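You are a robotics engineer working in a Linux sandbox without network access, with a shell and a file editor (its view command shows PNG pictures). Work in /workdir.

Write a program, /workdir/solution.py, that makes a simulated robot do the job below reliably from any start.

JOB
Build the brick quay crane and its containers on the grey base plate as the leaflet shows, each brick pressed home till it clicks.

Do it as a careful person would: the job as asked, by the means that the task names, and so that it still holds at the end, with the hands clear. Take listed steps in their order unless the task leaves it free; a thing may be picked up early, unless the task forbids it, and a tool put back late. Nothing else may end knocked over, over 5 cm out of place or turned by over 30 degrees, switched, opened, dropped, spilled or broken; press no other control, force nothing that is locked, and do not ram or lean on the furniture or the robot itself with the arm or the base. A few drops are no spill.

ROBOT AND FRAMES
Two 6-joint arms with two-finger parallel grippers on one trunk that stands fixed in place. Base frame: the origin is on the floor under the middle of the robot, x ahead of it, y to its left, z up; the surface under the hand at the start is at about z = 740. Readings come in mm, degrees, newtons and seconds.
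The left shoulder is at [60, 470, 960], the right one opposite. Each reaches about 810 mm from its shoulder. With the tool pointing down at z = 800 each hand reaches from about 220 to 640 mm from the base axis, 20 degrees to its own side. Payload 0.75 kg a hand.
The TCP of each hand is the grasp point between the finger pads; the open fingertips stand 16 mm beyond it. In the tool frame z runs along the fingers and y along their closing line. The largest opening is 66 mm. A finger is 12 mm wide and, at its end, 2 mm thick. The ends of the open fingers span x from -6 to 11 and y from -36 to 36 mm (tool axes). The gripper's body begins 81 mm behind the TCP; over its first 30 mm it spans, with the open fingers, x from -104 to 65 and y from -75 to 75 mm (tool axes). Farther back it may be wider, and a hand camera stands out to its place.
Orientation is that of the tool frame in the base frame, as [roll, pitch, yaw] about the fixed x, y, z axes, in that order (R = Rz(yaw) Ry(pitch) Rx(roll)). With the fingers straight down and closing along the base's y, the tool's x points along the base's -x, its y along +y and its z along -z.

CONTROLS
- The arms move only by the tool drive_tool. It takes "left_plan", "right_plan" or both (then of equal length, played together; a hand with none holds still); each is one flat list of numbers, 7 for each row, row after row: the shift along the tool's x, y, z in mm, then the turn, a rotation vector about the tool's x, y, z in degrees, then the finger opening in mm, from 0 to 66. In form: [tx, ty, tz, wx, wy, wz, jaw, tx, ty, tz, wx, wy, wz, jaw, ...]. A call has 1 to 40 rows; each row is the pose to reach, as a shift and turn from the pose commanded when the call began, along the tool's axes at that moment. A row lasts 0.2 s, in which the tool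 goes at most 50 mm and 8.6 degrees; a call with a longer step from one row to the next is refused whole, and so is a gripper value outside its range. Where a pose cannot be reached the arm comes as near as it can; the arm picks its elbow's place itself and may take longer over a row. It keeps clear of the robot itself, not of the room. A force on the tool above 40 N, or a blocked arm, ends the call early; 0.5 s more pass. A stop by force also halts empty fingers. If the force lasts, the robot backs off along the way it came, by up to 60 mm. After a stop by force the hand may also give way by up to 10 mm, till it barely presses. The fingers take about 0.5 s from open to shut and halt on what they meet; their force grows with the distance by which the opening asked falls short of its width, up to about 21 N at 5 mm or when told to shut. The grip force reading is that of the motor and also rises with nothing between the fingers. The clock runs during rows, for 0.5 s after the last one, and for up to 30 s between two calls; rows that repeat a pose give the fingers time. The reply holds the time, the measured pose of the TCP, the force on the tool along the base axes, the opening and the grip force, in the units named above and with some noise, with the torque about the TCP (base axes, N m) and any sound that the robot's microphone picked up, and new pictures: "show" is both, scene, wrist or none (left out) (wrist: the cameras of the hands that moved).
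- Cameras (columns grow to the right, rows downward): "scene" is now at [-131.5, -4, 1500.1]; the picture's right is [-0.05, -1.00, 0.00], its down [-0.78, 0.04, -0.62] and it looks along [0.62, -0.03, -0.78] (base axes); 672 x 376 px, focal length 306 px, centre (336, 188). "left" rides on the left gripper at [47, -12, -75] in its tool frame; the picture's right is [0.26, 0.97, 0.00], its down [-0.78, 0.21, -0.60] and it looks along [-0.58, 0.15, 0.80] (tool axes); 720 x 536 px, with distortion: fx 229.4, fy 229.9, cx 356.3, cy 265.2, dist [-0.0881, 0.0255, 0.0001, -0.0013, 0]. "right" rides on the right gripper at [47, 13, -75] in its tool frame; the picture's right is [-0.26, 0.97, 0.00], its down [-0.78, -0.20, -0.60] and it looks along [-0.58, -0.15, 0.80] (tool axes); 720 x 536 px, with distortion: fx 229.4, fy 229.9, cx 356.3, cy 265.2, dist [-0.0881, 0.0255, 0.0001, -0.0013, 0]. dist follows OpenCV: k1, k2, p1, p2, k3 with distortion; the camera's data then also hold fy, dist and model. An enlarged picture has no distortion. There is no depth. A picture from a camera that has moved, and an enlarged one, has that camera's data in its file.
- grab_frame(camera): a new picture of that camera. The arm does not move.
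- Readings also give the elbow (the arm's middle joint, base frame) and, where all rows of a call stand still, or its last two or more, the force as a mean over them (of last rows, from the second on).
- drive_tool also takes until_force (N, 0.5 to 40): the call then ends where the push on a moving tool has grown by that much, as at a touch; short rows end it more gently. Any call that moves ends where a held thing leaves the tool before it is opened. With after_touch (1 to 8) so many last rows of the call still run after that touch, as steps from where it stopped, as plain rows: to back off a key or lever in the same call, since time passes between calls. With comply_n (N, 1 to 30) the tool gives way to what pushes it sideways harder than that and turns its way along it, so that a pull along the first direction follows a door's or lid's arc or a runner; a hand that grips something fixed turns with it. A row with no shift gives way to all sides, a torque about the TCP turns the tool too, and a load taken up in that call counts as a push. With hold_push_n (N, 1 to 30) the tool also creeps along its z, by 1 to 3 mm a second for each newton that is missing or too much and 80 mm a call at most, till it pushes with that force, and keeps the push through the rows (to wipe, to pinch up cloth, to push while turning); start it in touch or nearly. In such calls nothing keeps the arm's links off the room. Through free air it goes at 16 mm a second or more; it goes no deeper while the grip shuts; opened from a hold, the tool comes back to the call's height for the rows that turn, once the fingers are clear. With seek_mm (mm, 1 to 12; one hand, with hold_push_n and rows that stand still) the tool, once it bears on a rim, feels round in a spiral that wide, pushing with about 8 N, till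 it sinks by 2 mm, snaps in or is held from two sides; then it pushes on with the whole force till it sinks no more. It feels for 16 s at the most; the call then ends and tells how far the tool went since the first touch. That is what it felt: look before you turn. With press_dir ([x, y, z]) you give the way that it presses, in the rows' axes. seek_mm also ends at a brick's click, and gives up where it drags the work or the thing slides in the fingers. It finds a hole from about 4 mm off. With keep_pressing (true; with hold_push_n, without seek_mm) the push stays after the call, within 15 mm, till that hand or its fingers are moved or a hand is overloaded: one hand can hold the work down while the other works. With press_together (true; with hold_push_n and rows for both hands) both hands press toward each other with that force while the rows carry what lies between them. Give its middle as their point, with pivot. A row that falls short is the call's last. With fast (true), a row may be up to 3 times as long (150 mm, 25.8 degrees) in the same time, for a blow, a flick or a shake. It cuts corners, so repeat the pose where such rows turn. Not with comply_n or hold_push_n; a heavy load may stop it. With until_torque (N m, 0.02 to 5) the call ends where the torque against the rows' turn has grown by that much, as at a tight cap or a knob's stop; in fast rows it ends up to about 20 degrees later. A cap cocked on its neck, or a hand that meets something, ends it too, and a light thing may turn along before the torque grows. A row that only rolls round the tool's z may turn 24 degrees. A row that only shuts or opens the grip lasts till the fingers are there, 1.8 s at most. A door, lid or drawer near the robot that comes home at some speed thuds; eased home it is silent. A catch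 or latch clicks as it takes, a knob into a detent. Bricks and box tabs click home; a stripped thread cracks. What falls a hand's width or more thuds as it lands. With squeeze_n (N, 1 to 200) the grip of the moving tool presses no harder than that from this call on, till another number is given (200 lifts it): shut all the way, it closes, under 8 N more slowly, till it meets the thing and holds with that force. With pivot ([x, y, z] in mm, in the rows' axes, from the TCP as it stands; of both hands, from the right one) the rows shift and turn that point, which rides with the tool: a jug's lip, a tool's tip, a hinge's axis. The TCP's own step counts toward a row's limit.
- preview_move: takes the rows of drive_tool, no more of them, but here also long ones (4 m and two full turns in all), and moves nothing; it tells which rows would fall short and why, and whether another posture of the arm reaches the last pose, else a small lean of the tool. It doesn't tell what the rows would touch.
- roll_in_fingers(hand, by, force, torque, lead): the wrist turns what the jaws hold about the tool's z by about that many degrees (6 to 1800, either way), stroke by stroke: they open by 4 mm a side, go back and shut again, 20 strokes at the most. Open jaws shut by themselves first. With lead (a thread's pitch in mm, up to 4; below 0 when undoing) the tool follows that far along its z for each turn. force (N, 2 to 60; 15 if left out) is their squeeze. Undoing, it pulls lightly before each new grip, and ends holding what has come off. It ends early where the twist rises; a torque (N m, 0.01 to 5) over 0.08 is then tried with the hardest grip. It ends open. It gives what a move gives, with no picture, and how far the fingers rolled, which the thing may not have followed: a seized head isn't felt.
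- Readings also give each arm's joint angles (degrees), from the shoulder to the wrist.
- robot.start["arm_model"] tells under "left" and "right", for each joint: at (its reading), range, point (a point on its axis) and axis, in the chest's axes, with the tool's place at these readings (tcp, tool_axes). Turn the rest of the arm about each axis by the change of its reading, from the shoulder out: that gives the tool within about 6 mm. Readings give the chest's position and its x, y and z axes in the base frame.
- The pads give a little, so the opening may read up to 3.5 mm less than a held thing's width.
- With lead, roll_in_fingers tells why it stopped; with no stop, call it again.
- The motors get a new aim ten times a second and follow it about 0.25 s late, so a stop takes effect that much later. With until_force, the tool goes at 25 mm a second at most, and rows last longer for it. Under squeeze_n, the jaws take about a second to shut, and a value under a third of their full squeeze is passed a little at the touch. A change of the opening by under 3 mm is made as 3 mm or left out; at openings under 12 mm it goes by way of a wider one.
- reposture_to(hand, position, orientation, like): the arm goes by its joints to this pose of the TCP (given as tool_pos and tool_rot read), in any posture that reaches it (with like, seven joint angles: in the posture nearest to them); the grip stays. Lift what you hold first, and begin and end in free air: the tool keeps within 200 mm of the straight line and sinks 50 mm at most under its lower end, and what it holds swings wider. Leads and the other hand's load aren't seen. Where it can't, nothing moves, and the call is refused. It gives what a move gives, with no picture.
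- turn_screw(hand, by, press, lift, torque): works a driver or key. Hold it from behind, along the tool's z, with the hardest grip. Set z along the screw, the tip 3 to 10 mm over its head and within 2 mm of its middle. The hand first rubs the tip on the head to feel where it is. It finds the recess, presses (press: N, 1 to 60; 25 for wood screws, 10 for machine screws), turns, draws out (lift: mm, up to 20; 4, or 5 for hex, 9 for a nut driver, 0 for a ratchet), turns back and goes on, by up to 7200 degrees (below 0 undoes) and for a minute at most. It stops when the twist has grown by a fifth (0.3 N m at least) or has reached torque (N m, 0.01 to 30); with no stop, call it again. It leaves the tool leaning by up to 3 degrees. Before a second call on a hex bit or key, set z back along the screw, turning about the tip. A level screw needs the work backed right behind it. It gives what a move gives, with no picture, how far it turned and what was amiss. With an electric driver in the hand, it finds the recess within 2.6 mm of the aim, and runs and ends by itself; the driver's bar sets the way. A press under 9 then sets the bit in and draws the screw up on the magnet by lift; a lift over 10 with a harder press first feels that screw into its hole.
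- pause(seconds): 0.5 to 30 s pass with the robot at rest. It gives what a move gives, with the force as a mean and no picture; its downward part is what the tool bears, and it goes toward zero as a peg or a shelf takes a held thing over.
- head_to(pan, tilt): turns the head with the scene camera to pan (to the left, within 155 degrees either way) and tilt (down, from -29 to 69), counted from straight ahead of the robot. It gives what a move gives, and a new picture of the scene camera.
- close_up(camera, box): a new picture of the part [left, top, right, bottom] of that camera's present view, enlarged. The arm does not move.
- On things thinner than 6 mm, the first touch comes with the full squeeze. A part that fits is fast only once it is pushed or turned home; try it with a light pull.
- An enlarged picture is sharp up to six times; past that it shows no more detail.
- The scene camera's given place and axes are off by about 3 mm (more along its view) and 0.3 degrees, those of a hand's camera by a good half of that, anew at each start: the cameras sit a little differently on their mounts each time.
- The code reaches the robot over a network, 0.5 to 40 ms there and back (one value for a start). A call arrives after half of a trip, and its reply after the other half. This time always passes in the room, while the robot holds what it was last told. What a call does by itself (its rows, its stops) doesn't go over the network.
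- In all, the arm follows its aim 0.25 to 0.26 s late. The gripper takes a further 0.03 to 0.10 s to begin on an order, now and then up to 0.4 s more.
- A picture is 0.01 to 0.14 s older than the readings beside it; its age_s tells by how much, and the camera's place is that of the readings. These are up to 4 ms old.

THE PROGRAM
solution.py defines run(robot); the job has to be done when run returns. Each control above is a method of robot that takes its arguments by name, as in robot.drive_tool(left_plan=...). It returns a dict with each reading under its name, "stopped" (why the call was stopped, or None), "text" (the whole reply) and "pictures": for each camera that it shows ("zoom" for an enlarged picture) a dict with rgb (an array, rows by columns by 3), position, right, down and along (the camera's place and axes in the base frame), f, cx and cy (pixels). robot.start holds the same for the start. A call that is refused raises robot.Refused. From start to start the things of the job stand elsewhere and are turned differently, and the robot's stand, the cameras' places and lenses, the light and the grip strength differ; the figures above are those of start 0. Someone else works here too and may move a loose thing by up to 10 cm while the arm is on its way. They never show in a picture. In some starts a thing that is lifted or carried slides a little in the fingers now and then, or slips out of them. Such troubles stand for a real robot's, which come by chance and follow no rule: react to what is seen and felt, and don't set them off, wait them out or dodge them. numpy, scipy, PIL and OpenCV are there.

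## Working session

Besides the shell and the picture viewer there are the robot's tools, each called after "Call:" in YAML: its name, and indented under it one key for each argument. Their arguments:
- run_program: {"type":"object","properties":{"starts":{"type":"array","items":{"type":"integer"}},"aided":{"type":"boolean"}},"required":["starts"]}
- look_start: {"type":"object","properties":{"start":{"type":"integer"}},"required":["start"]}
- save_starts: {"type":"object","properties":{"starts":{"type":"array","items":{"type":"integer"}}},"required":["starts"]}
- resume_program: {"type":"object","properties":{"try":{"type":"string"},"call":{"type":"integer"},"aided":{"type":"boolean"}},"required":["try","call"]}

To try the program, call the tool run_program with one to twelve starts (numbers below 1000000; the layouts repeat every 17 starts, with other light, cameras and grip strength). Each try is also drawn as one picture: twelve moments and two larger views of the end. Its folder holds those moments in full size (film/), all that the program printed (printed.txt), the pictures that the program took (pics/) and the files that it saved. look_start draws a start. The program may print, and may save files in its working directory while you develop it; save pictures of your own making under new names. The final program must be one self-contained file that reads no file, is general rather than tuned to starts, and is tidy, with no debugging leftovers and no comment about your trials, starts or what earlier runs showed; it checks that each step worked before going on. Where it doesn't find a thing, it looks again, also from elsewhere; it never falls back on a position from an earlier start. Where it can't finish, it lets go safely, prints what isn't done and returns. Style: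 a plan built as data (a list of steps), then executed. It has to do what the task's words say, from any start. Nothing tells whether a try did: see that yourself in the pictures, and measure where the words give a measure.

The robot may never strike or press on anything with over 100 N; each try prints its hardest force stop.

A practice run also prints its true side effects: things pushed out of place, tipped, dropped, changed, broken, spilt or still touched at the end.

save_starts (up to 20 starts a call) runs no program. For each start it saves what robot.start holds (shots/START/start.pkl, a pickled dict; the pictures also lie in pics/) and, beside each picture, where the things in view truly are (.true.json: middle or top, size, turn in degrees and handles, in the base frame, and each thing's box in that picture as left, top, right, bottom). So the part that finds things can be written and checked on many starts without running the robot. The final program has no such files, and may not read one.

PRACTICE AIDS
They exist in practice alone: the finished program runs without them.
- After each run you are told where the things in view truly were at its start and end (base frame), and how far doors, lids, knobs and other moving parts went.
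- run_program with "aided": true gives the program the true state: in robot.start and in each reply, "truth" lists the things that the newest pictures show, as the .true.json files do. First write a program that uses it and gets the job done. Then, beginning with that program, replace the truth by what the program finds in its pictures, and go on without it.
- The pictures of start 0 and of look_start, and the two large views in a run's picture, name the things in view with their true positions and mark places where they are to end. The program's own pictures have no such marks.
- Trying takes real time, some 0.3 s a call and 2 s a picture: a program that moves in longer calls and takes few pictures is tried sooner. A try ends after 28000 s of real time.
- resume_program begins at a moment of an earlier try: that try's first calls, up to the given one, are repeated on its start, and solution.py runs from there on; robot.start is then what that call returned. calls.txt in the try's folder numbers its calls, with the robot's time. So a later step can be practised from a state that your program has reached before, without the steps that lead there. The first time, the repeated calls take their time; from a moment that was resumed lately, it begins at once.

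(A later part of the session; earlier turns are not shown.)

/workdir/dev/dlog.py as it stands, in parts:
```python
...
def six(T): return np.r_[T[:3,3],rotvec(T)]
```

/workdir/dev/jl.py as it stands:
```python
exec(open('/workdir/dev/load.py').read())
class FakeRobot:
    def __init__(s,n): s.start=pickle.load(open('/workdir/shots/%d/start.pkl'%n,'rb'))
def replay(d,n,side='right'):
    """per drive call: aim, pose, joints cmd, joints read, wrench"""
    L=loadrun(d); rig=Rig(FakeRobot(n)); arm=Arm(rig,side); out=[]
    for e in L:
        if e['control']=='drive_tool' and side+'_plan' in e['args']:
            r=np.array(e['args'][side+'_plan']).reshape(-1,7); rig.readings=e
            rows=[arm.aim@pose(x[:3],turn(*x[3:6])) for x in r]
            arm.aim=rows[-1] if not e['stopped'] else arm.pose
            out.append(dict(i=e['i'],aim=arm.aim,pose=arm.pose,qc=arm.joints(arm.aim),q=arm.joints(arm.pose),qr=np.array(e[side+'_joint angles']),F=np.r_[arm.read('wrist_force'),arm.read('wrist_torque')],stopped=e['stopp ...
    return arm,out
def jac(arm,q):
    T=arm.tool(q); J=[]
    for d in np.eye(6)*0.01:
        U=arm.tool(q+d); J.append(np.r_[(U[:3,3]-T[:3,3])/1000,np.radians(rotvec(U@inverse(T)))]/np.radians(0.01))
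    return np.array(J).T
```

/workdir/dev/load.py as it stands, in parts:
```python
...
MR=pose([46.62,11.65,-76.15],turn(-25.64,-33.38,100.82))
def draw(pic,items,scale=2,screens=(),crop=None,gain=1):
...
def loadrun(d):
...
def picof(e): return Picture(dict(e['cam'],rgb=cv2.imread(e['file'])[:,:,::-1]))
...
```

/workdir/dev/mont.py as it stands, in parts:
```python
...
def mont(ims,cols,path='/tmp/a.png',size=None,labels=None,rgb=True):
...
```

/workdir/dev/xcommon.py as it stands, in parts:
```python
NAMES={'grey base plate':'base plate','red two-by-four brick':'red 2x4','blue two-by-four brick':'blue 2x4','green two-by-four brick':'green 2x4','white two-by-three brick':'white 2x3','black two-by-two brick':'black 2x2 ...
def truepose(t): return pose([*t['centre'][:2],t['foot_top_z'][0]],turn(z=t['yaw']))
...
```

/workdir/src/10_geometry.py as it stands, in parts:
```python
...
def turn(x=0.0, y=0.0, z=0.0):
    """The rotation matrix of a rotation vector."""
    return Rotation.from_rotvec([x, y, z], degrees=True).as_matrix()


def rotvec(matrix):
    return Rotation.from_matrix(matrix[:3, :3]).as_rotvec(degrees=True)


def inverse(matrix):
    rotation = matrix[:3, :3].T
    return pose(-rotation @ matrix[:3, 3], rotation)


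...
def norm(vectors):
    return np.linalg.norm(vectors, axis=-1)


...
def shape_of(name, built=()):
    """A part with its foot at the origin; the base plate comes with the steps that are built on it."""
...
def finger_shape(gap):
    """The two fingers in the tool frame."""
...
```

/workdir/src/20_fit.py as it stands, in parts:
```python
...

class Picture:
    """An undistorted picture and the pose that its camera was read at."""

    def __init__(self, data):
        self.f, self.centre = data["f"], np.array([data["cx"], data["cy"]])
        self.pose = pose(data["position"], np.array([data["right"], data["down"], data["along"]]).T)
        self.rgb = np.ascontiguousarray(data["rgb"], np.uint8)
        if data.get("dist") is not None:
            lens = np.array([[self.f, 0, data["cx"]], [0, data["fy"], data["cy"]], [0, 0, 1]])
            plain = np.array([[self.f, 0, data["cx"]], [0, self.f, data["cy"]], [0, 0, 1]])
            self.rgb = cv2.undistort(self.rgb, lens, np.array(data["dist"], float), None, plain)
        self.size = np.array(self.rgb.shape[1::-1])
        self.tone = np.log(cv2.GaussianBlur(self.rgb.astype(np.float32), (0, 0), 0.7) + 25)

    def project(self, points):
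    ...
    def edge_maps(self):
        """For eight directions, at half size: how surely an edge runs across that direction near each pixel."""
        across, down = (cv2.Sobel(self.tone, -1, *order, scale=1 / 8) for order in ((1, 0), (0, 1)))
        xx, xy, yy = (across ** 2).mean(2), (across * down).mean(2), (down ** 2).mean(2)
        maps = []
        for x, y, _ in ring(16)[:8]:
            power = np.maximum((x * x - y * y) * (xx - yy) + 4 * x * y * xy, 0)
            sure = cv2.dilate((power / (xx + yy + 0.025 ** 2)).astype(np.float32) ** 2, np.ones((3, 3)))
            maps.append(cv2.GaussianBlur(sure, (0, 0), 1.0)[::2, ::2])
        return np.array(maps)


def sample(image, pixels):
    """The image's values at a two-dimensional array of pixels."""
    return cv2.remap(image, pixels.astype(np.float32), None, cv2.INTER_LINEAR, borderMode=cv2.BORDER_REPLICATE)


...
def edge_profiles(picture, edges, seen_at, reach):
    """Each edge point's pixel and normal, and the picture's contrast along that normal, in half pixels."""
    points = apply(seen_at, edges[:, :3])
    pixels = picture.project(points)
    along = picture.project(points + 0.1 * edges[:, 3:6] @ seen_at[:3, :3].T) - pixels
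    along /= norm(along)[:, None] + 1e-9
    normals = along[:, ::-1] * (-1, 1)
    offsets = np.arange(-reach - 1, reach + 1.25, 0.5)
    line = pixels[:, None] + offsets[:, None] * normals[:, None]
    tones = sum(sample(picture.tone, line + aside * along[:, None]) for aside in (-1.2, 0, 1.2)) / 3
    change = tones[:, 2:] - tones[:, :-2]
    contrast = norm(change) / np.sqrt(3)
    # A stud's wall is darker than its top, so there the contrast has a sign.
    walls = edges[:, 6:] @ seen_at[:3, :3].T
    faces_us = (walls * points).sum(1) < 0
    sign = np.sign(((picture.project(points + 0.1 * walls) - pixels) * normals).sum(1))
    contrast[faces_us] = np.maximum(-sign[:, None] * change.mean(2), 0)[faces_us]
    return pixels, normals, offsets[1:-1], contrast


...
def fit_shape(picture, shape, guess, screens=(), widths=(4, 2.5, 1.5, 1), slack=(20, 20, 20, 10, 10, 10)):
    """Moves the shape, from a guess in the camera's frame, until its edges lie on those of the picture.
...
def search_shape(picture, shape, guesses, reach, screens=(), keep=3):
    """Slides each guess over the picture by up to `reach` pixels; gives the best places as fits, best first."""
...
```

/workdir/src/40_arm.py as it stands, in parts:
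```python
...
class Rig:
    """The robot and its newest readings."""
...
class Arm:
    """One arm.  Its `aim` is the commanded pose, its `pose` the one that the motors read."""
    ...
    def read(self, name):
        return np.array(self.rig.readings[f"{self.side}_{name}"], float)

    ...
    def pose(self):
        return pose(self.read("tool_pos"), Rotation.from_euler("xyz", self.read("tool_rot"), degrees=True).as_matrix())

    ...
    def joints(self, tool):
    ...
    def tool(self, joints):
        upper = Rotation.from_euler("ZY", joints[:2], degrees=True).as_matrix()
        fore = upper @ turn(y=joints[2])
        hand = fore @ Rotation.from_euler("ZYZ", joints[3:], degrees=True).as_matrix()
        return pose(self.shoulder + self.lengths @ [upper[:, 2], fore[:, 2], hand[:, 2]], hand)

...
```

```bash
cd /workdir && cat dev/e4.py dev/xlib.py | head -80; cut -c1-200 runs/008_start0/printed.txt | head -70
```

```text
def run(robot):
    x=X(robot); K=Kin(robot.start['arm_model']['right'],np.array([0,0,960.]))
    cmd=[None]
    def rep(p,R):
        x.call('reposture_to','rep',hand='right',position=[float(v) for v in p],orientation=[float(v) for v in Ro.from_matrix(R).as_euler('xyz',degrees=True)])
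        cmd[0]=(np.array(p,float),R)
    def go(d,tag,n=1,hold=1):
        p0,R0=cmd[0]; rows=[]
        for i in list(range(1,n+1))+[n]*hold:
            rows+=list(R0.T@d*i/n)+[0,0,0,66]
        r=robot.drive_tool(right_plan=[float(v) for v in rows]); cmd[0]=(p0+d,R0); x.r=r
        z=robot.close_up(camera='right',box=[120,0,600,357]); z['pictures']['zoom']['rgb']=None
        x.log.append((tag,'q',K.ik(*cmd[0]),dict(r,pictures=z['pictures'])))
    try:
        R=Rz(90)@DOWN
        rep([390,-200,900],R); rep([405,-130,815],R)
        for i in range(6): go(np.zeros(3),'zero')
        for i in range(12): go(np.array([.01,0,0]),'x.01')
        for i in range(45): go(np.array([.1,0,0]),'x.1')
        for i in range(16): go(np.array([(-1)**i*1.,0,0]),'x+-1')
    finally: x.dump()
import numpy as np, cv2, pickle
from scipy.spatial.transform import Rotation as Ro
np.set_printoptions(precision=1,suppress=True,linewidth=200)
def Rz(a): return Ro.from_euler('z',a,degrees=True).as_matrix()
DOWN=np.diag([-1.,1,-1])
class X:
    def __init__(s,robot): s.robot=robot; s.r=robot.start; s.log=[]; s.jaw={h:(66 if s.r[h+'_gripper_force']<3 else 0) for h in ('left','right')}
    def call(s,name,tag='',h='right',**k):
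        r=getattr(s.robot,name)(**k)
        if 'right_tool_pos' in r: s.r=r
        s.log.append((tag,name,k,r))
        extra=[l for l in r['text'].split('\n') if not l.startswith(('left_','right_','chest','head pan','t:','left joints','right joints','truth'))]
        if 'right_tool_pos' in r: print(len(s.log),tag,r['t'],r[h+'_tool_pos'],r[h+'_tool_rot'],'F',r[h+'_wrist_force'],'gap',r[h+'_finger_gap'],r[h+'_gripper_force'],r['stopped'],extra)
        return r
    def pose(s,h='right'): return np.array(s.r[h+'_tool_pos']),Ro.from_euler('xyz',s.r[h+'_tool_rot'],degrees=True).as_matrix()
    def go(s,p,R=None,h='right',jaw=None,step=30,tag='go',hold=0,**k):
        p0,R0=s.pose(h)
        return s.rel(np.array(p)-p0,None if R is None else Ro.from_matrix(R@R0.T).as_rotvec(degrees=True),h,jaw,step,tag,hold,**k)
    def rel(s,d,w=None,h='right',jaw=None,step=30,tag='rel',hold=0,**k):
        p0,R0=s.pose(h)
        if jaw is not None: s.jaw[h]=jaw
        d=R0.T@np.array(d,float); w=np.zeros(3) if w is None else R0.T@np.array(w,float)
        n=int(max(1,np.ceil(np.linalg.norm(d)/step),np.ceil(np.linalg.norm(w)/7)))
        rows=[]
        for i in list(range(1,n+1))+[n]*hold: rows+=list(d*i/n)+list(w*i/n)+[s.jaw[h]]
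        return s.call('drive_tool',tag,h,**{h+'_plan':[float(v) for v in rows]},**k)
    def pic(s,tag,h='right',box=None):
        if box is None: return s.call('grab_frame',tag,h,camera=h)
        return s.call('close_up',tag,h,camera=h,box=box)
    def tr(s,r,*names):
        for t in r.get('truth',[]):
            if any(n in t['name'] for n in names): print('    truth',t['name'],t['centre'],t['yaw'],t['tilt'],t['foot_top_z'])
    def dump(s): pickle.dump(s.log,open('log.pkl','wb'))
1 rep 2.1 [387.1, -200.5, 886.9] [178.4, -1.2, -90.0] F [11.2, 9.8, -2.6] gap 66.0 0.1 None []
2 rep 3.2 [400.2, -134.8, 809.2] [179.0, -0.9, -89.8] F [-7.6, -7.6, 3.0] gap 66.0 0.1 None []
```

```bash
cd /workdir && python3 -c "
exec(open('dev/jl.py').read())
np.set_printoptions(precision=3)
L=pickle.load(open('runs/008_start0/log.pkl','rb'))
arm=Arm(Rig(FakeRobot(0)),'right'); prev=None
for tag,k,qc,r in L[2:]:
    c=r['pictures']['zoom']; C=pose(c['position'],np.array([c['right'],c['down'],c['along']]).T); T=C@inverse(MR); T[:3,:3]=Rotation.from_matrix(T[:3,:3]).as_matrix()
    q=arm.joints(T)
    if prev is not None: print(tag,'dq',q-prev,'lag',q-np.array(qc)[:6]*(1 if abs(qc[2])>7 else 57.29578),T[:3,3].round(2),r['right_tool_pos'])
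    prev=q
" | cut -c1-200
```

```text
zero dq [0. 0. 0. 0. 0. 0.] lag [-0.014  0.354  0.762  0.07   0.23  -0.241] [ 400.36 -134.25  808.84] [400.5, -134.4, 808.9]
zero dq [0. 0. 0. 0. 0. 0.] lag [-0.014  0.354  0.762  0.07   0.23  -0.241] [ 400.36 -134.25  808.84] [400.5, -134.4, 808.9]
zero dq [0. 0. 0. 0. 0. 0.] lag [-0.014  0.354  0.762  0.07   0.23  -0.241] [ 400.36 -134.25  808.84] [400.5, -134.4, 808.9]
zero dq [0. 0. 0. 0. 0. 0.] lag [-0.014  0.354  0.762  0.07   0.23  -0.241] [ 400.36 -134.25  808.84] [400.5, -134.4, 808.9]
zero dq [0. 0. 0. 0. 0. 0.] lag [-0.014  0.354  0.762  0.07   0.23  -0.241] [ 400.36 -134.25  808.84] [400.5, -134.4, 808.9]
x.01 dq [0. 0. 0. 0. 0. 0.] lag [-0.014  0.353  0.765  0.07   0.229 -0.241] [ 400.36 -134.25  808.84] [400.5, -134.4, 808.9]
x.01 dq [0. 0. 0. 0. 0. 0.] lag [-0.013  0.352  0.767  0.07   0.228 -0.24 ] [ 400.36 -134.25  808.84] [400.5, -134.4, 808.9]
x.01 dq [0. 0. 0. 0. 0. 0.] lag [-0.012  0.351  0.769  0.07   0.227 -0.239] [ 400.36 -134.25  808.84] [400.5, -134.4, 808.9]
x.01 dq [0. 0. 0. 0. 0. 0.] lag [-0.011  0.35   0.771  0.07   0.226 -0.238] [ 400.36 -134.25  808.84] [400.5, -134.4, 808.9]
x.01 dq [0. 0. 0. 0. 0. 0.] lag [-0.01   0.348  0.774  0.07   0.225 -0.237] [ 400.36 -134.25  808.84] [400.5, -134.4, 808.9]
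x.01 dq [ 0.001 -0.001  0.003 -0.001 -0.004  0.002] lag [-0.009  0.346  0.779  0.069  0.22  -0.234] [ 400.36 -134.25  808.84] [400.5, -134.4, 808.9]
x.01 dq [-0.    -0.001  0.002  0.001 -0.003 -0.001] lag [-0.008  0.343  0.783  0.07   0.216 -0.235] [ 400.36 -134.25  808.84] [400.5, -134.4, 808.9]
x.01 dq [0. 0. 0. 0. 0. 0.] lag [-0.008  0.342  0.785  0.07   0.215 -0.234] [ 400.36 -134.25  808.84] [400.5, -134.4, 808.9]
x.01 dq [0. 0. 0. 0. 0. 0.] lag [-0.007  0.341  0.788  0.07   0.214 -0.233] [ 400.36 -134.25  808.84] [400.5, -134.4, 808.9]
x.01 dq [0. 0. 0. 0. 0. 0.] lag [-0.006  0.34   0.79   0.07   0.213 -0.232] [ 400.36 -134.25  808.84] [400.6, -134.4, 808.9]
x.01 dq [0. 0. 0. 0. 0. 0.] lag [-0.005  0.339  0.792  0.07   0.212 -0.232] [ 400.36 -134.25  808.84] [400.6, -134.4, 808.9]
x.01 dq [0. 0. 0. 0. 0. 0.] lag [-0.004  0.337  0.794  0.07   0.211 -0.231] [ 400.36 -134.25  808.84] [400.6, -134.4, 808.9]
x.1 dq [0. 0. 0. 0. 0. 0.] lag [ 0.004  0.325  0.817  0.07   0.2   -0.222] [ 400.36 -134.25  808.84] [400.6, -134.4, 808.9]
x.1 dq [-0.     0.02  -0.032  0.002 -0.074 -0.   ] lag [ 0.012  0.334  0.807  0.072  0.116 -0.215] [ 400.64 -133.96  808.8 ] [400.8, -134.1, 808.8]
x.1 dq [0. 0. 0. 0. 0. 0.] lag [ 0.02   0.322  0.83   0.072  0.105 -0.206] [ 400.64 -133.96  808.8 ] [400.8, -134.1, 808.8]
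x.1 dq [0. 0. 0. 0. 0. 0.] lag [ 0.028  0.31   0.853  0.072  0.095 -0.198] [ 400.64 -133.96  808.8 ] [400.8, -134.1, 808.8]
x.1 dq [ 0.    -0.001  0.001 -0.001 -0.002 -0.001] lag [ 0.037  0.297  0.876  0.071  0.082 -0.191] [ 400.64 -133.96  808.8 ] [400.8, -134.1, 808.8]
x.1 dq [ 0.029  0.131 -0.189 -0.009 -0.013  0.031] lag [ 0.074  0.416  0.71   0.062  0.059 -0.152] [ 401.12 -133.2   808.54] [401.2, -133.3, 808.8]
x.1 dq [0. 0. 0. 0. 0. 0.] lag [ 0.082  0.403  0.732  0.062  0.049 -0.144] [ 401.12 -133.2   808.54] [401.2, -133.3, 808.8]
x.1 dq [0. 0. 0. 0. 0. 0.] lag [ 0.091  0.391  0.755  0.062  0.038 -0.135] [ 401.12 -133.2   808.54] [401.2, -133.3, 808.8]
x.1 dq [0. 0. 0. 0. 0. 0.] lag [ 0.099  0.379  0.778  0.062  0.028 -0.127] [ 401.12 -133.2   808.54] [401.2, -133.3, 808.8]
x.1 dq [ 0.001 -0.002 -0.054 -0.003 -0.009  0.003] lag [ 0.108  0.366  0.747  0.059  0.008 -0.116] [ 401.38 -132.94  808.79] [401.4, -133.0, 809.0]
x.1 dq [0. 0. 0. 0. 0. 0.] lag [ 0.116  0.354  0.769  0.059 -0.003 -0.107] [ 401.38 -132.94  808.79] [401.4, -133.0, 809.0]
x.1 dq [0. 0. 0. 0. 0. 0.] lag [ 0.124  0.341  0.792  0.059 -0.013 -0.099] [ 401.38 -132.94  808.79] [401.4, -133.0, 809.0]
x.1 dq [0. 0. 0. 0. 0. 0.] lag [ 0.133  0.329  0.815  0.059 -0.024 -0.091] [ 401.38 -132.94  808.79] [401.4, -133.0, 809.0]
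x.1 dq [0. 0. 0. 0. 0. 0.] lag [ 0.141  0.317  0.837  0.059 -0.034 -0.083] [ 401.38 -132.94  808.79] [401.5, -133.0, 809.0]
x.1 dq [-0.077  0.211 -0.302 -0.007 -0.012 -0.027] lag [ 0.072  0.516  0.558  0.052 -0.057 -0.101] [ 402.82 -132.46  808.35] [402.7, -132.2, 808.3]
x.1 dq [0. 0. 0. 0. 0. 0.] lag [ 0.08   0.504  0.58   0.052 -0.067 -0.093] [ 402.82 -132.46  808.35] [402.7, -132.2, 808.3]
x.1 dq [0. 0. 0. 0. 0. 0.] lag [ 0.089  0.492  0.603  0.052 -0.078 -0.085] [ 402.82 -132.46  808.35] [402.7, -132.2, 808.3]
x.1 dq [-0.115  0.017 -0.076  0.015  0.065 -0.001] lag [-0.018  0.497  0.549  0.067 -0.023 -0.078] [ 403.61 -132.97  808.55] [403.5, -133.0, 808.3]
x.1 dq [ 0.001 -0.001  0.002 -0.003 -0.002  0.002] lag [-0.008  0.484  0.574  0.064 -0.036 -0.067] [ 403.61 -132.97  808.55] [403.5, -133.0, 808.3]
x.1 dq [0. 0. 0. 0. 0. 0.] lag [-0.     0.471  0.597  0.064 -0.047 -0.059] [ 403.61 -132.97  808.55] [403.5, -133.0, 808.3]
x.1 dq [0. 0. 0. 0. 0. 0.] lag [ 0.008  0.459  0.619  0.064 -0.057 -0.051] [ 403.61 -132.97  808.55] [403.5, -133.0, 808.3]
x.1 dq [ 0.009  0.01  -0.093  0.002  0.04   0.008] lag [ 0.025  0.457  0.549  0.066 -0.028 -0.035] [ 403.84 -132.63  808.88] [403.7, -132.8, 808.7]
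x.1 dq [0. 0. 0. 0. 0. 0.] lag [ 0.034  0.445  0.572  0.066 -0.039 -0.027] [ 403.84 -132.63  808.88] [403.7, -132.8, 808.7]
x.1 dq [0. 0. 0. 0. 0. 0.] lag [ 0.042  0.433  0.594  0.066 -0.049 -0.018] [ 403.84 -132.63  808.88] [403.7, -132.8, 808.7]
x.1 dq [0. 0. 0. 0. 0. 0.] lag [ 0.05   0.42   0.617  0.066 -0.06  -0.01 ] [ 403.84 -132.63  808.88] [403.7, -132.8, 808.7]
x.1 dq [-0.    -0.001  0.002  0.001 -0.003 -0.001] lag [ 0.058  0.407  0.642  0.067 -0.073 -0.003] [ 403.84 -132.63  808.88] [403.7, -132.8, 808.7]
x.1 dq [0. 0. 0. 0. 0. 0.] lag [ 0.066  0.395  0.665  0.067 -0.084  0.005] [ 403.84 -132.63  808.88] [403.7, -132.8, 808.7]
x.1 dq [0. 0. 0. 0. 0. 0.] lag [ 0.074  0.383  0.688  0.067 -0.095  0.013] [ 403.84 -132.63  808.88] [403.7, -132.8, 808.7]
x.1 dq [0. 0. 0. 0. 0. 0.] lag [ 0.082  0.371  0.71   0.067 -0.105  0.022] [ 403.84 -132.63  808.88] [403.7, -132.8, 808.7]
x.1 dq [0. 0. 0. 0. 0. 0.] lag [ 0.091  0.359  0.733  0.067 -0.116  0.03 ] [ 403.84 -132.63  808.88] [403.7, -132.8, 808.7]
x.1 dq [0. 0. 0. 0. 0. 0.] lag [ 0.099  0.346  0.756  0.067 -0.127  0.038] [ 403.84 -132.63  808.88] [403.7, -132.8, 808.7]
x.1 dq [-0.048  0.013 -0.094 -0.018  0.067 -0.02 ] lag [ 0.059  0.347  0.685  0.049 -0.07   0.026] [ 404.39 -132.74  809.19] [404.3, -132.5, 809.4]
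x.1 dq [0. 0. 0. 0. 0. 0.] lag [ 0.067  0.335  0.708  0.049 -0.081  0.034] [ 404.39 -132.74  809.19] [404.3, -132.5, 809.4]
x.1 dq [0. 0. 0. 0. 0. 0.] lag [ 0.076  0.323  0.73   0.049 -0.091  0.042] [ 404.39 -132.74  809.19] [404.3, -132.5, 809.4]
x.1 dq [0. 0. 0. 0. 0. 0.] lag [ 0.084  0.311  0.753  0.049 -0.102  0.051] [ 404.39 -132.74  809.19] [404.3, -132.5, 809.4]
x.1 dq [0. 0. 0. 0. 0. 0.] lag [ 0.092  0.299  0.776  0.049 -0.113  0.059] [ 404.39 -132.74  809.19] [404.3, -132.5, 809.4]
x.1 dq [0. 0. 0. 0. 0. 0.] lag [ 0.1    0.286  0.799  0.049 -0.123  0.067] [ 404.39 -132.74  809.19] [404.3, -132.5, 809.4]
x.1 dq [0. 0. 0. 0. 0. 0.] lag [ 0.108  0.274  0.822  0.049 -0.134  0.075] [ 404.39 -132.74  809.19] [404.3, -132.5, 809.4]
x.1 dq [0. 0. 0. 0. 0. 0.] lag [ 0.117  0.262  0.845  0.049 -0.145  0.083] [ 404.39 -132.74  809.19] [404.3, -132.5, 809.4]
x.1 dq [0. 0. 0. 0. 0. 0.] lag [ 0.125  0.25   0.868  0.049 -0.155  0.092] [ 404.39 -132.74  809.19] [404.3, -132.5, 809.4]
x.1 dq [0. 0. 0. 0. 0. 0.] lag [ 0.133  0.238  0.891  0.049 -0.166  0.1  ] [ 404.39 -132.74  809.19] [404.3, -132.5, 809.4]
x.1 dq [0. 0. 0. 0. 0. 0.] lag [ 0.141  0.225  0.914  0.049 -0.177  0.108] [ 404.39 -132.74  809.19] [404.3, -132.5, 809.4]
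x.1 dq [0. 0. 0. 0. 0. 0.] lag [ 0.149  0.213  0.937  0.049 -0.188  0.116] [ 404.39 -132.74  809.19] [404.3, -132.5, 809.4]
x.1 dq [-0.033  0.112 -0.122 -0.003  0.007 -0.024] lag [ 0.125  0.312  0.838  0.047 -0.191  0.1  ] [ 404.9  -132.63  808.79] [404.8, -132.4, 809.0]
x.1 dq [0. 0. 0. 0. 0. 0.] lag [ 0.133  0.3    0.861  0.047 -0.202  0.108] [ 404.9  -132.63  808.79] [404.8, -132.4, 809.0]
x+-1 dq [-0.     0.273 -0.466  0.012  0.227 -0.011] lag [ 0.214  0.451  0.625  0.059 -0.083  0.18 ] [ 405.85 -131.65  808.57] [405.9, -131.8, 808.7]
x+-1 dq [-0.01   0.014 -0.026  0.004  0.015 -0.007] lag [0.123 0.587 0.369 0.063 0.04  0.091] [ 405.95 -131.65  808.57] [406.0, -131.9, 808.7]
x+-1 dq [-0.024 -0.01  -0.073 -0.006  0.069 -0.017] lag [0.181 0.455 0.527 0.058 0.001 0.156] [ 406.27 -131.64  808.98] [406.3, -131.9, 809.1]
x+-1 dq [0. 0. 0. 0. 0. 0.] lag [0.099 0.577 0.296 0.058 0.108 0.074] [ 406.27 -131.64  808.98] [406.3, -131.8, 809.1]
x+-1 dq [-0.055  0.081 -0.015  0.014 -0.022 -0.044] lag [ 0.126  0.536  0.512  0.072 -0.021  0.112] [ 406.53 -131.98  808.35] [406.5, -131.8, 808.3]
x+-1 dq [ 0.008  0.012 -0.022  0.     0.011  0.008] lag [0.053 0.671 0.26  0.072 0.097 0.039] [ 406.53 -131.88  808.35] [406.5, -131.8, 808.3]
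x+-1 dq [-0.008 -0.012  0.022 -0.    -0.011 -0.008] lag [ 0.126  0.536  0.512  0.072 -0.021  0.112] [ 406.53 -131.98  808.35] [406.5, -131.8, 808.3]
x+-1 dq [ 0.008  0.012 -0.022  0.     0.011  0.008] lag [0.053 0.671 0.26  0.072 0.097 0.039] [ 406.53 -131.88  808.35] [406.5, -131.8, 808.3]
x+-1 dq [-0.008 -0.012  0.022 -0.    -0.011 -0.008] lag [ 0.126  0.536  0.512  0.072 -0.021  0.112] [ 406.53 -131.98  808.35] [406.5, -131.8, 808.3]
x+-1 dq [ 0.008  0.012 -0.022  0.     0.011  0.008] lag [0.053 0.671 0.26  0.072 0.097 0.039] [ 406.53 -131.88  808.35] [406.5, -131.8, 808.3]
x+-1 dq [-0.008 -0.012  0.022 -0.    -0.011 -0.008] lag [ 0.126  0.536  0.512  0.072 -0.021  0.112] [ 406.53 -131.98  808.35] [406.5, -131.8, 808.3]
x+-1 dq [ 0.001  0.017 -0.035 -0.002  0.     0.003] lag [0.045 0.676 0.247 0.07  0.087 0.033] [ 406.65 -131.86  808.36] [406.6, -131.8, 808.3]
x+-1 dq [-0.026 -0.012  0.022  0.005 -0.007 -0.033] lag [ 0.101  0.541  0.499  0.075 -0.028  0.082] [ 406.74 -132.06  808.37] [406.7, -131.9, 808.3]
x+-1 dq [ 0.     0.002 -0.001 -0.001  0.001  0.001] lag [0.019 0.665 0.268 0.074 0.08  0.001] [ 406.74 -132.06  808.36] [406.7, -131.9, 808.3]
x+-1 dq [0. 0. 0. 0. 0. 0.] lag [ 0.101  0.543  0.498  0.074 -0.027  0.083] [ 406.74 -132.06  808.36] [406.7, -131.9, 808.3]
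x+-1 dq [0. 0. 0. 0. 0. 0.] lag [0.019 0.665 0.268 0.074 0.08  0.001] [ 406.74 -132.06  808.36] [406.7, -131.9, 808.3]
```

```bash
cd /workdir && cat > dev/t4.py <<'EOF'
exec(open('/workdir/dev/jl.py').read())
from scipy.optimize import least_squares
for s in (2,4,10):
  L=loadrun('009_start%d'%s)
  for side in ('right','left'):
    arm=Arm(Rig(FakeRobot(s)),side); D=[]
    for e in L:
        if e['notes'].get('hand')==side:
            n=e['notes']; p=picof(e); t=n['thing']; name=NAMES[t['name']]; sh=shape_of(name)
            scr=[(finger_shape(66),inverse(p.pose)@n['tool'])]
            G=inverse(p.pose)@truepose(t)
            c=search_shape(p,sh,[G@pose([0,0,dz],turn(z=a)) for a in (-5,0,5) for dz in (-6,0,6)],50,scr)
            f=max([fit_shape(p,sh,k.pose,scr,slack=(20,20,20,10,10,10)) for k in c],key=lambda f:f.score)
            D.append((name,arm.joints(n['tool']),inverse(n['tool'])@p.pose,f.pose,truepose(t)))
    def res(x,raw=False):
        R=[]
        for name,q,M,F,W in D:
            U=arm.tool(q+x[:6])@pose(x[6:9],turn(*x[9:12]))@M@F
            r=np.r_[U[:3,3]-W[:3,3]+x[12:15],rotvec(U@inverse(W))]
            w=np.array([1,1,1,2,2,2])*(0.05 if 'black' in name or 'clear' in name else 1)
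            R.append(r if raw else r*w)
        return R if raw else np.r_[np.ravel(R),x/np.r_[[2]*6,[2]*3,[.3]*3,[TS]*3]]
    for TS in (0.01,4):
        x=least_squares(res,np.zeros(15),loss='soft_l1').x
        print(s,side,x,'cost',np.sum(res(x)**2).round(1))
    if side=='right':
      for d,r in zip(D,res(x,True)): print('    %-14s'%d[0],r)
EOF
python3 dev/t4.py
```

```text
2 right [ 0.77 -0.22  0.86 -1.2  -1.81 -1.01  0.94 -0.26  0.59  0.18 -0.34 -0.02 -0.   -0.   -0.  ] cost 40.1
2 right [ 0.43  0.04  0.03 -1.22 -1.45 -1.34  0.85  0.33  0.7   0.2  -0.23 -0.03 -4.36  0.73 -1.61] cost 31.3
    base plate     [ 0.63 -0.41  1.08 -0.01 -0.25 -0.29]
    red 2x4        [-0.54  0.15 -0.88  0.9   0.29  0.01]
    blue 2x4       [-0.53 -0.26  0.1   0.02  0.12  0.08]
    black 2x2      [ 2.71 -1.44 -1.44 -4.36 -3.56 -1.29]
    black 2x2      [ 3.37 -2.98 -1.65 -6.9  -7.92 -0.03]
    yellow 2x2     [-0.12  0.32 -2.52 -1.15  0.11  0.25]
    yellow 2x2     [ 0.27  0.3   0.31  0.18 -0.11 -0.58]
    yellow 2x2     [-0.33 -0.01  0.66  0.13 -0.01  0.06]
    yellow 2x2     [ 0.37 -0.29  0.3  -0.62 -0.01 -0.02]
    blue 2x2       [ 0.44  0.14 -0.29  0.46  0.13  0.39]
    clear 2x2      [-0.33  0.17  0.56  2.17  0.9   0.83]
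2 left [ 0.75  0.02 -0.13 -2.09  0.34  3.93 -1.04  1.86 -0.73 -0.01 -0.13  0.04  0.    0.    0.  ] cost 14.8
2 left [ 0.66  0.02 -0.02 -2.2   0.24  3.91 -1.32  1.85 -0.32 -0.06 -0.13  0.04  0.71  1.07  0.85] cost 14.2
4 right [-1.09 -0.24  0.37  3.3  -0.48  0.82  1.27  0.4  -0.4  -0.05 -0.4   0.02 -0.   -0.    0.  ] cost 80.9
4 right [-1.04 -0.02 -0.1   3.34 -0.51  0.85  0.54  0.42 -0.02 -0.08 -0.24  0.02 -2.59 -2.42 -0.02] cost 64.7
    base plate     [ 0.45  0.31  0.21  0.28 -0.08  0.24]
    red 2x4        [ 0.76  0.01  0.52  0.53 -0.02 -0.18]
    blue 2x4       [-0.58  0.6  -0.95 -0.11  0.14  0.28]
    black 2x2      [ 0.63 -0.38 -0.76 -0.35 -0.14 -0.19]
    black 2x2      [ 0.19 -0.56 -0.14 -0.07  0.5  -0.05]
    yellow 2x2     [-0.48 -0.92  0.35 -0.2   0.05 -0.48]
    yellow 2x2     [-0.01  0.27 -5.25 -1.5  -0.45  0.26]
    yellow 2x2     [ 0.25 -0.19  0.96 -0.2   0.34  0.37]
    blue 2x2       [-0.19 -0.09 -0.02 -0.72  1.43 -0.75]
    clear 2x2      [ 0.3  -0.29  0.73  0.28  0.85 -0.74]
4 left [ 1.03 -0.12 -0.17 -1.62  1.26 -0.46 -0.91  1.72 -0.48  0.28  0.08 -0.01  0.   -0.    0.  ] cost 30.0
4 left [ 0.8  -0.38  0.51 -1.85  1.01 -0.51 -1.12  2.03 -1.11  0.23 -0.04 -0.01  3.83  0.18  0.43] cost 24.2
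10 right [-0.01 -0.29  0.37  0.93 -0.76  1.53  0.34  0.94 -1.03 -0.32  0.09  0.03 -0.    0.   -0.  ] cost 259.8
10 right [-0.21 -0.21 -0.24  0.81 -0.31  1.4   0.09  1.11 -0.61 -0.39  0.14  0.03 -3.06  0.49 -1.87] cost 247.6
    base plate     [ 0.51 -0.84 -0.21 -0.53 -0.19 -0.49]
    blue 2x4       [-0.09 -1.44  0.4  -0.68 -0.08  0.19]
    black 2x2      [ 3.41  0.24 -0.1   1.4  -6.83  0.46]
    yellow 2x2     [-0.47  0.33  1.93  0.01  0.25  0.3 ]
    yellow 2x2     [ 0.44  0.37 -2.46  0.05  0.34  0.96]
    yellow 2x2     [ 0.36 -0.13  0.22 -0.   -0.19 -0.52]
    yellow 2x2     [-1.28  0.68 -6.18  3.57  5.59  0.06]
    blue 2x2       [ 0.26  0.36  1.16 -0.11 -0.53 -0.25]
    clear 2x2      [-0.03  0.39 -0.3  -1.61  0.7  -0.48]
10 left [-0.28 -0.04  0.2   0.41 -0.47  1.1  -0.51 -0.84  0.37 -0.04 -0.06  0.02 -0.    0.   -0.  ] cost 9.8
10 left [-0.15  0.18 -0.24  0.42 -0.4   1.22 -0.69 -0.89  0.46 -0.03  0.    0.02 -2.48 -0.02 -0.2 ] cost 7.9
```

```bash
cd /workdir && cat > dev/t5.py <<'EOF'
exec(open('/workdir/dev/jl.py').read())
ims=[];lab=[]
for s,ks in ((4,(6,5)),(10,(6,)),(2,(4,))):
    L=[e for e in loadrun('009_start%d'%s) if 'hand' in e['notes']]
    for k in ks:
        e=L[k]; n=e['notes']; p=picof(e); t=n['thing']; name=NAMES[t['name']]; sh=shape_of(name)
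        scr=[(finger_shape(66),inverse(p.pose)@n['tool'])]
        G=inverse(p.pose)@truepose(t)
        c=search_shape(p,sh,[G@pose([0,0,dz],turn(z=a)) for a in (-5,0,5) for dz in (-6,0,6)],50,scr)
        f=max([fit_shape(p,sh,k.pose,scr,slack=(20,20,20,10,10,10)) for k in c],key=lambda f:f.score)
        ims.append(draw(p,[(sh,f.pose)],7,scr,crop=1.15)); lab.append('%d %s %.2f'%(s,name,f.score))
mont(ims,2,size=(620,620),labels=lab)
EOF
python3 dev/t5.py
```

```text
(no output)
```

View /tmp/a.png

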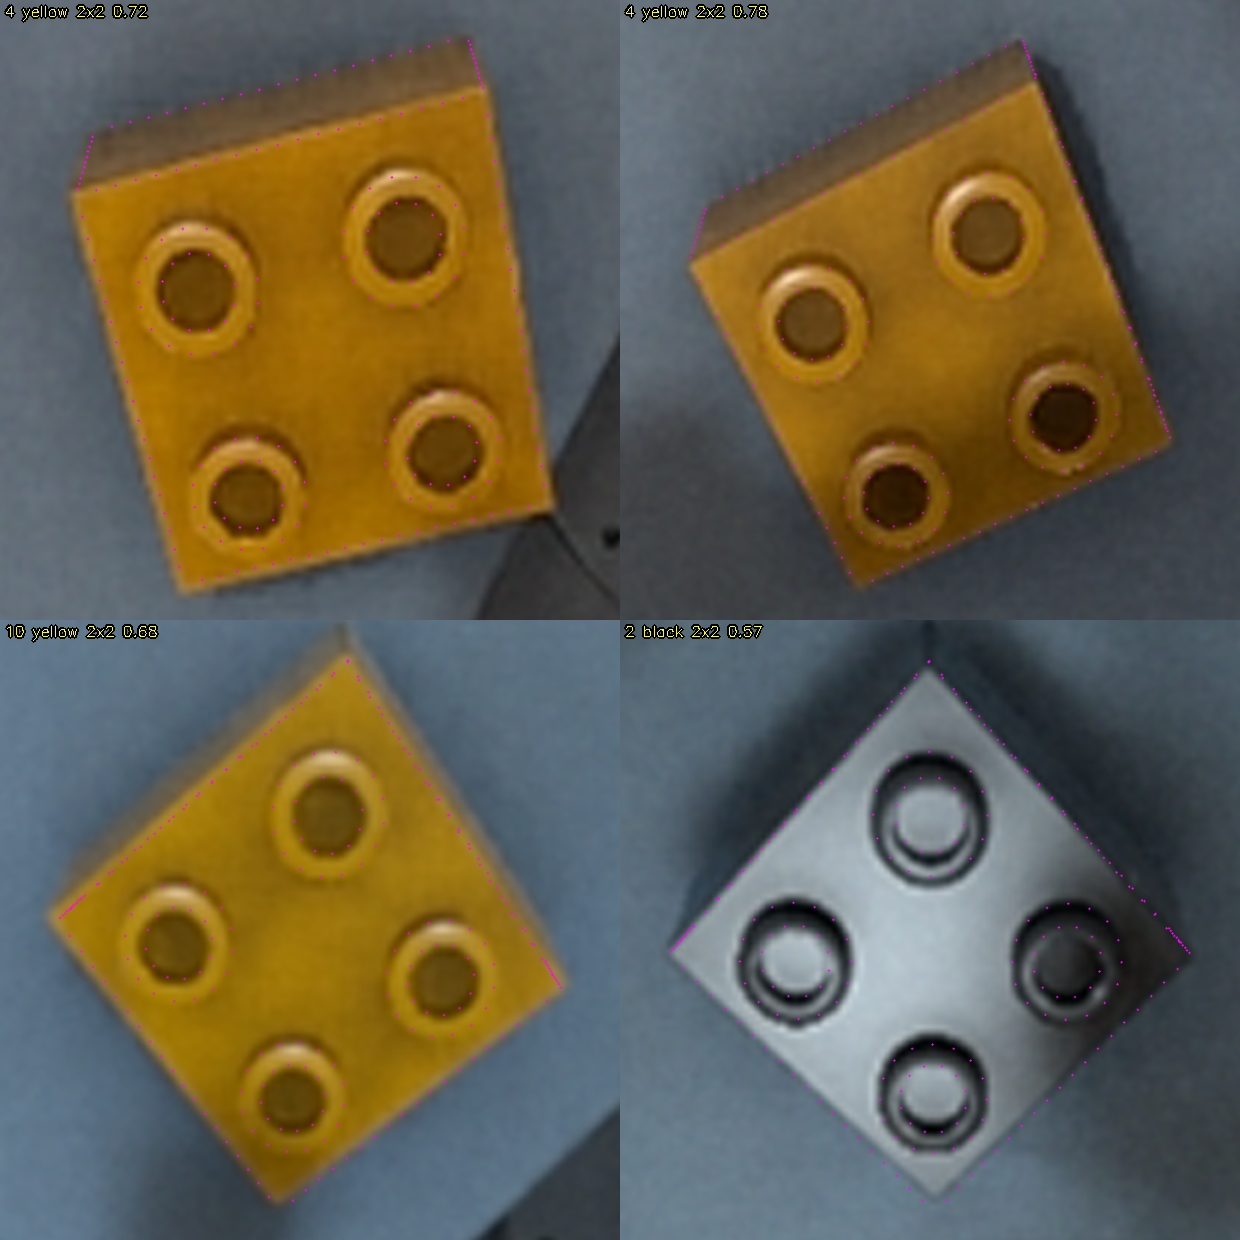

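```bash
cd /workdir && python3 - <<'EOF'
s=open('src/20_fit.py').read()
s=s.replace('''        self.tone = np.log(cv2.GaussianBlur(self.rgb.astype(np.float32), (0, 0), 0.7) + 25)
''','''        self.tone = cv2.transform(cv2.GaussianBlur(self.rgb.astype(np.float32), (0, 0), 0.7), TONES)
        self.level = cv2.GaussianBlur(self.tone[..., 0], (0, 0), 4) + 25
''')
s=s.replace('''class Picture:''','''TONES = np.array([[0.3, 0.59, 0.11], [0.4, -0.335, -0.065], [-0.135, -0.265, 0.4]])     # brightness and two tints


class Picture:''')
s=s.replace("across, down = (cv2.Sobel(self.tone, -1, *order, scale=1 / 8) for order in ((1, 0), (0, 1)))","across, down = (cv2.Sobel(self.tone, -1, *order) / (8 * self.level[..., None]) for order in ((1, 0), (0, 1)))")
s=s.replace("(across ** 2).mean(2), (across * down).mean(2), (down ** 2).mean(2)","(across ** 2).sum(2), (across * down).sum(2), (down ** 2).sum(2)")
s=s.replace('''    change = tones[:, 2:] - tones[:, :-2]
    contrast = norm(change) / np.sqrt(3)''','''    change = (tones[:, 2:] - tones[:, :-2]) / sample(picture.level, pixels[:, None])[..., None]
    contrast = norm(change)''')
s=s.replace("change.mean(2), 0)","change[..., 0], 0)")
open('src/20_fit.py','w').write(s)
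EOF
python3 dev/t4.py | grep -v "0\.  *-*0\.  *-*0\.  *\]"; cat dev/t2.py
```

```text
2 right [ 0.5   0.01 -0.05 -1.4  -1.27 -1.22  0.51  0.16  1.    0.1  -0.06 -0.02 -4.29  1.09 -2.34] cost 14.2
    base plate     [ 0.72 -0.44  0.78 -0.11 -0.14 -0.28]
    red 2x4        [-0.77  0.1  -0.63  0.49  0.29 -0.06]
    blue 2x4       [-0.61 -0.15 -0.03  0.03  0.32  0.12]
    black 2x2      [ 2.72 -1.4  -1.31 -4.57 -3.38 -1.22]
    black 2x2      [ 3.7  -3.2  -2.35 -7.24 -7.96  0.06]
    yellow 2x2     [0.06 0.14 0.47 0.   0.03 0.07]
    yellow 2x2     [ 0.27  0.3   0.16  0.02 -0.51 -0.39]
    yellow 2x2     [-0.27 -0.1  -0.09  0.15 -0.02 -0.03]
    yellow 2x2     [ 0.37 -0.07 -0.03 -0.3   0.08  0.26]
    blue 2x2       [ 0.31  0.14 -0.41  0.35  0.1   0.31]
    clear 2x2      [-0.42  0.21  0.8   1.85  0.77  0.72]
2 left [ 0.64 -0.02  0.04 -2.15  0.15  3.86 -1.29  1.89 -0.47 -0.09 -0.12  0.04  0.62  1.1   0.61] cost 13.1
4 right [-0.93  0.05 -0.29  3.07 -0.33  1.12  0.08  0.01  0.13 -0.23 -0.1   0.02 -3.08 -2.2  -0.55] cost 28.4
    base plate     [ 0.28  0.25 -0.16  0.09  0.02  0.15]
    red 2x4        [ 0.64  0.15  0.25  0.17 -0.   -0.27]
    blue 2x4       [-0.58  0.74 -1.05 -0.2   0.21  0.27]
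    black 2x2      [ 0.68 -0.04 -0.38 -0.73 -0.18 -0.16]
    black 2x2      [ 0.4  -0.16 -0.06 -0.51  0.49 -0.03]
    yellow 2x2     [-0.41 -0.74  0.82 -0.38 -0.06 -0.32]
    yellow 2x2     [ 0.24  0.14 -0.76 -0.32  0.07  0.41]
    yellow 2x2     [ 0.13 -0.19  1.6  -0.05 -0.25  0.36]
    blue 2x2       [-0.15 -0.23 -0.22 -0.68  1.42 -0.79]
    clear 2x2      [ 0.1  -0.49  1.12 -0.39  0.97 -0.74]
4 left [ 0.82 -0.34  0.4  -2.03  1.25 -0.36 -1.31  1.64 -0.61  0.24 -0.07 -0.01  4.42  0.65  0.62] cost 27.4
10 right [-0.29  0.09 -0.59  1.11 -0.05  1.11 -0.44  0.72 -0.12 -0.41 -0.03  0.02 -3.41  0.35 -0.67] cost 27.3
    base plate     [ 0.03  0.09 -0.53 -0.32  0.14 -0.3 ]
    blue 2x4       [ 0.13 -0.13  0.63 -0.3   0.07  0.29]
    black 2x2      [ 3.39  1.12  0.55  1.97 -7.18  0.59]
    yellow 2x2     [-0.6   0.05  1.18  0.02  0.41  0.39]
    yellow 2x2     [-0.28  0.09 -0.31  0.35 -0.22  0.54]
    yellow 2x2     [ 0.28 -0.43 -0.48 -0.17  0.16 -0.38]
    yellow 2x2     [ 0.28  0.08 -1.41  1.61  0.03 -0.18]
    blue 2x2       [ 0.25  0.19  1.16 -0.03 -0.28 -0.15]
    clear 2x2      [ 0.1   0.33  0.03 -1.52  0.53 -0.49]
10 left [-0.18  0.12 -0.24  0.38 -0.27  1.22 -0.67 -0.81  0.83 -0.   -0.    0.02 -1.94  0.14 -0.53] cost 5.5
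exec(open('dev/load.py').read())
D=[]
L=pickle.load(open('runs/005_start0/log.pkl','rb'))
P=[(t,Picture(list(r['pictures'].values())[0]),r) for t,n,k,r in L if r.get('pictures')]
def tp(r,n):
    t=[t for t in r['truth'] if n in t['name']][0]; return pose(t['centre'][:2]+[t['centre'][2]-(11.7 if t['size'][2]>20 else 5)],turn(z=t['yaw']))
for i in (2,6,8,13):
    t,pic,r=P[i]; fing=[(finger_shape(66 if i<4 else 31),inverse(MR))]
    f=fit_shape(pic,shape_of('blue 2x4'),inverse(pic.pose)@tp(r,'blue two-by-four'),fing,widths=(8,6,4,2.5,1.5,1)); D.append((pic,'blue 2x4',f.pose,fing))
for run,T in (('007_start0',pose([414,-85,742],turn(z=83))),('007_start2',pose([418,-75,742],turn(z=86))),('006_start0',pose([414,-85,742],turn(z=83)))):
    L=pickle.load(open(f'runs/{run}/log.pkl','rb'))
    Q=[r for t,n,k,r in L if n=='q']
    fing=[(finger_shape(32 if '006' in run else 66),inverse(MR))]
    for r in (Q[0],Q[-1]):
        pic=Picture(r['pictures']['zoom']); f=fit_shape(pic,shape_of('base plate'),inverse(pic.pose)@T,fing,widths=(12,8,6,4,2.5,1.5,1)); print(run,f.score,six(inverse(T)@pic.pose@f.pose))
    D.append((pic,'base plate',f.pose,fing))
for t,n,k,r in L:
    if t=='z6' and k['box'][0]==150: D.append((Picture(r['pictures']['zoom']),'base plate',f.pose,fing))
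def ev():
    shape_of.cache_clear()
    return np.array([fit_shape(p,shape_of(n),T,s,widths=(2,1.5,1)).score for p,n,T,s in D])
for it in range(2):
  for name,vals in (('STUD_RADIUS',[4.4,4.5,4.6,4.7,4.8,4.9]),('BORE_RADIUS',[2.6,2.7,2.8,2.9,3,3.1]),('STUD_HEIGHT',[3.6,3.8,4,4.2,4.4,4.6]),('PLAY',[0,.1,.2,.3])):
    res=[]
    for v in vals: globals()[name]=v; res.append(ev())
    res=np.array(res); globals()[name]=vals[res.mean(1).argmax()]
    print(name,vals,res.mean(1)*100,np.array(vals)[res.argmax(0)])
```

```bash
cd /workdir && cat > dev/t6.py <<'EOF'
exec(open('/workdir/dev/jl.py').read())
D=[]
for s in (2,4,10):
    L=[e for e in loadrun('009_start%d'%s) if 'hand' in e['notes']]
    for side in ('right','left'):
        E=[e for e in L if e['notes']['hand']==side]
        rgb=np.median([picof(e).rgb for e in E],0); e=E[0]; p=Picture(dict(e['cam'],rgb=rgb))
        M=np.mean([inverse(picof(e).pose)@e['notes']['tool'] for e in E],0); print(s,side,six(inverse(M)),e['notes']['gap'],p.f,p.centre)
        D.append((s,side,p,M,66))
for s in (0,14):
    L=loadrun('010_start%d'%s)
    for what in ('pick','place'):
        e=[e for e in L if e['notes'].get('what')==what][0]; p=picof(e); D.append((s,'right',p,inverse(p.pose)@e['notes']['tool'],e['notes'].get('gap',30.7)))
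if __name__=='__main__':
    ims=[draw(p,[(finger_shape(g),M)],2,gain=2)[480:,200:1300] for s,side,p,M,g in [D[0],D[1],D[4],D[5],D[6],D[7]]]
    mont(ims,2,size=(880,480))
EOF
python3 dev/t6.py
```

```text
2 right [ 46.73  11.66 -76.16 -25.74 -33.31 100.77] 66.0 318.5 [352.3 399.8]
2 left [ 47.04 -12.87 -75.08 -31.15 -23.92  72.45] 66.0 318.5 [352.3 399.8]
4 right [ 46.63  11.54 -76.2  -25.68 -33.34 100.78] 66.0 318.5 [352.3 399.8]
4 left [ 46.98 -12.99 -75.1  -31.15 -23.99  72.4 ] 66.0 318.5 [352.3 399.8]
10 right [ 46.6   11.66 -76.23 -25.67 -33.31 100.76] 66.0 318.5 [352.3 399.8]
10 left [ 47.03 -12.97 -75.16 -31.14 -23.95  72.38] 66.0 318.5 [352.3 399.8]
```

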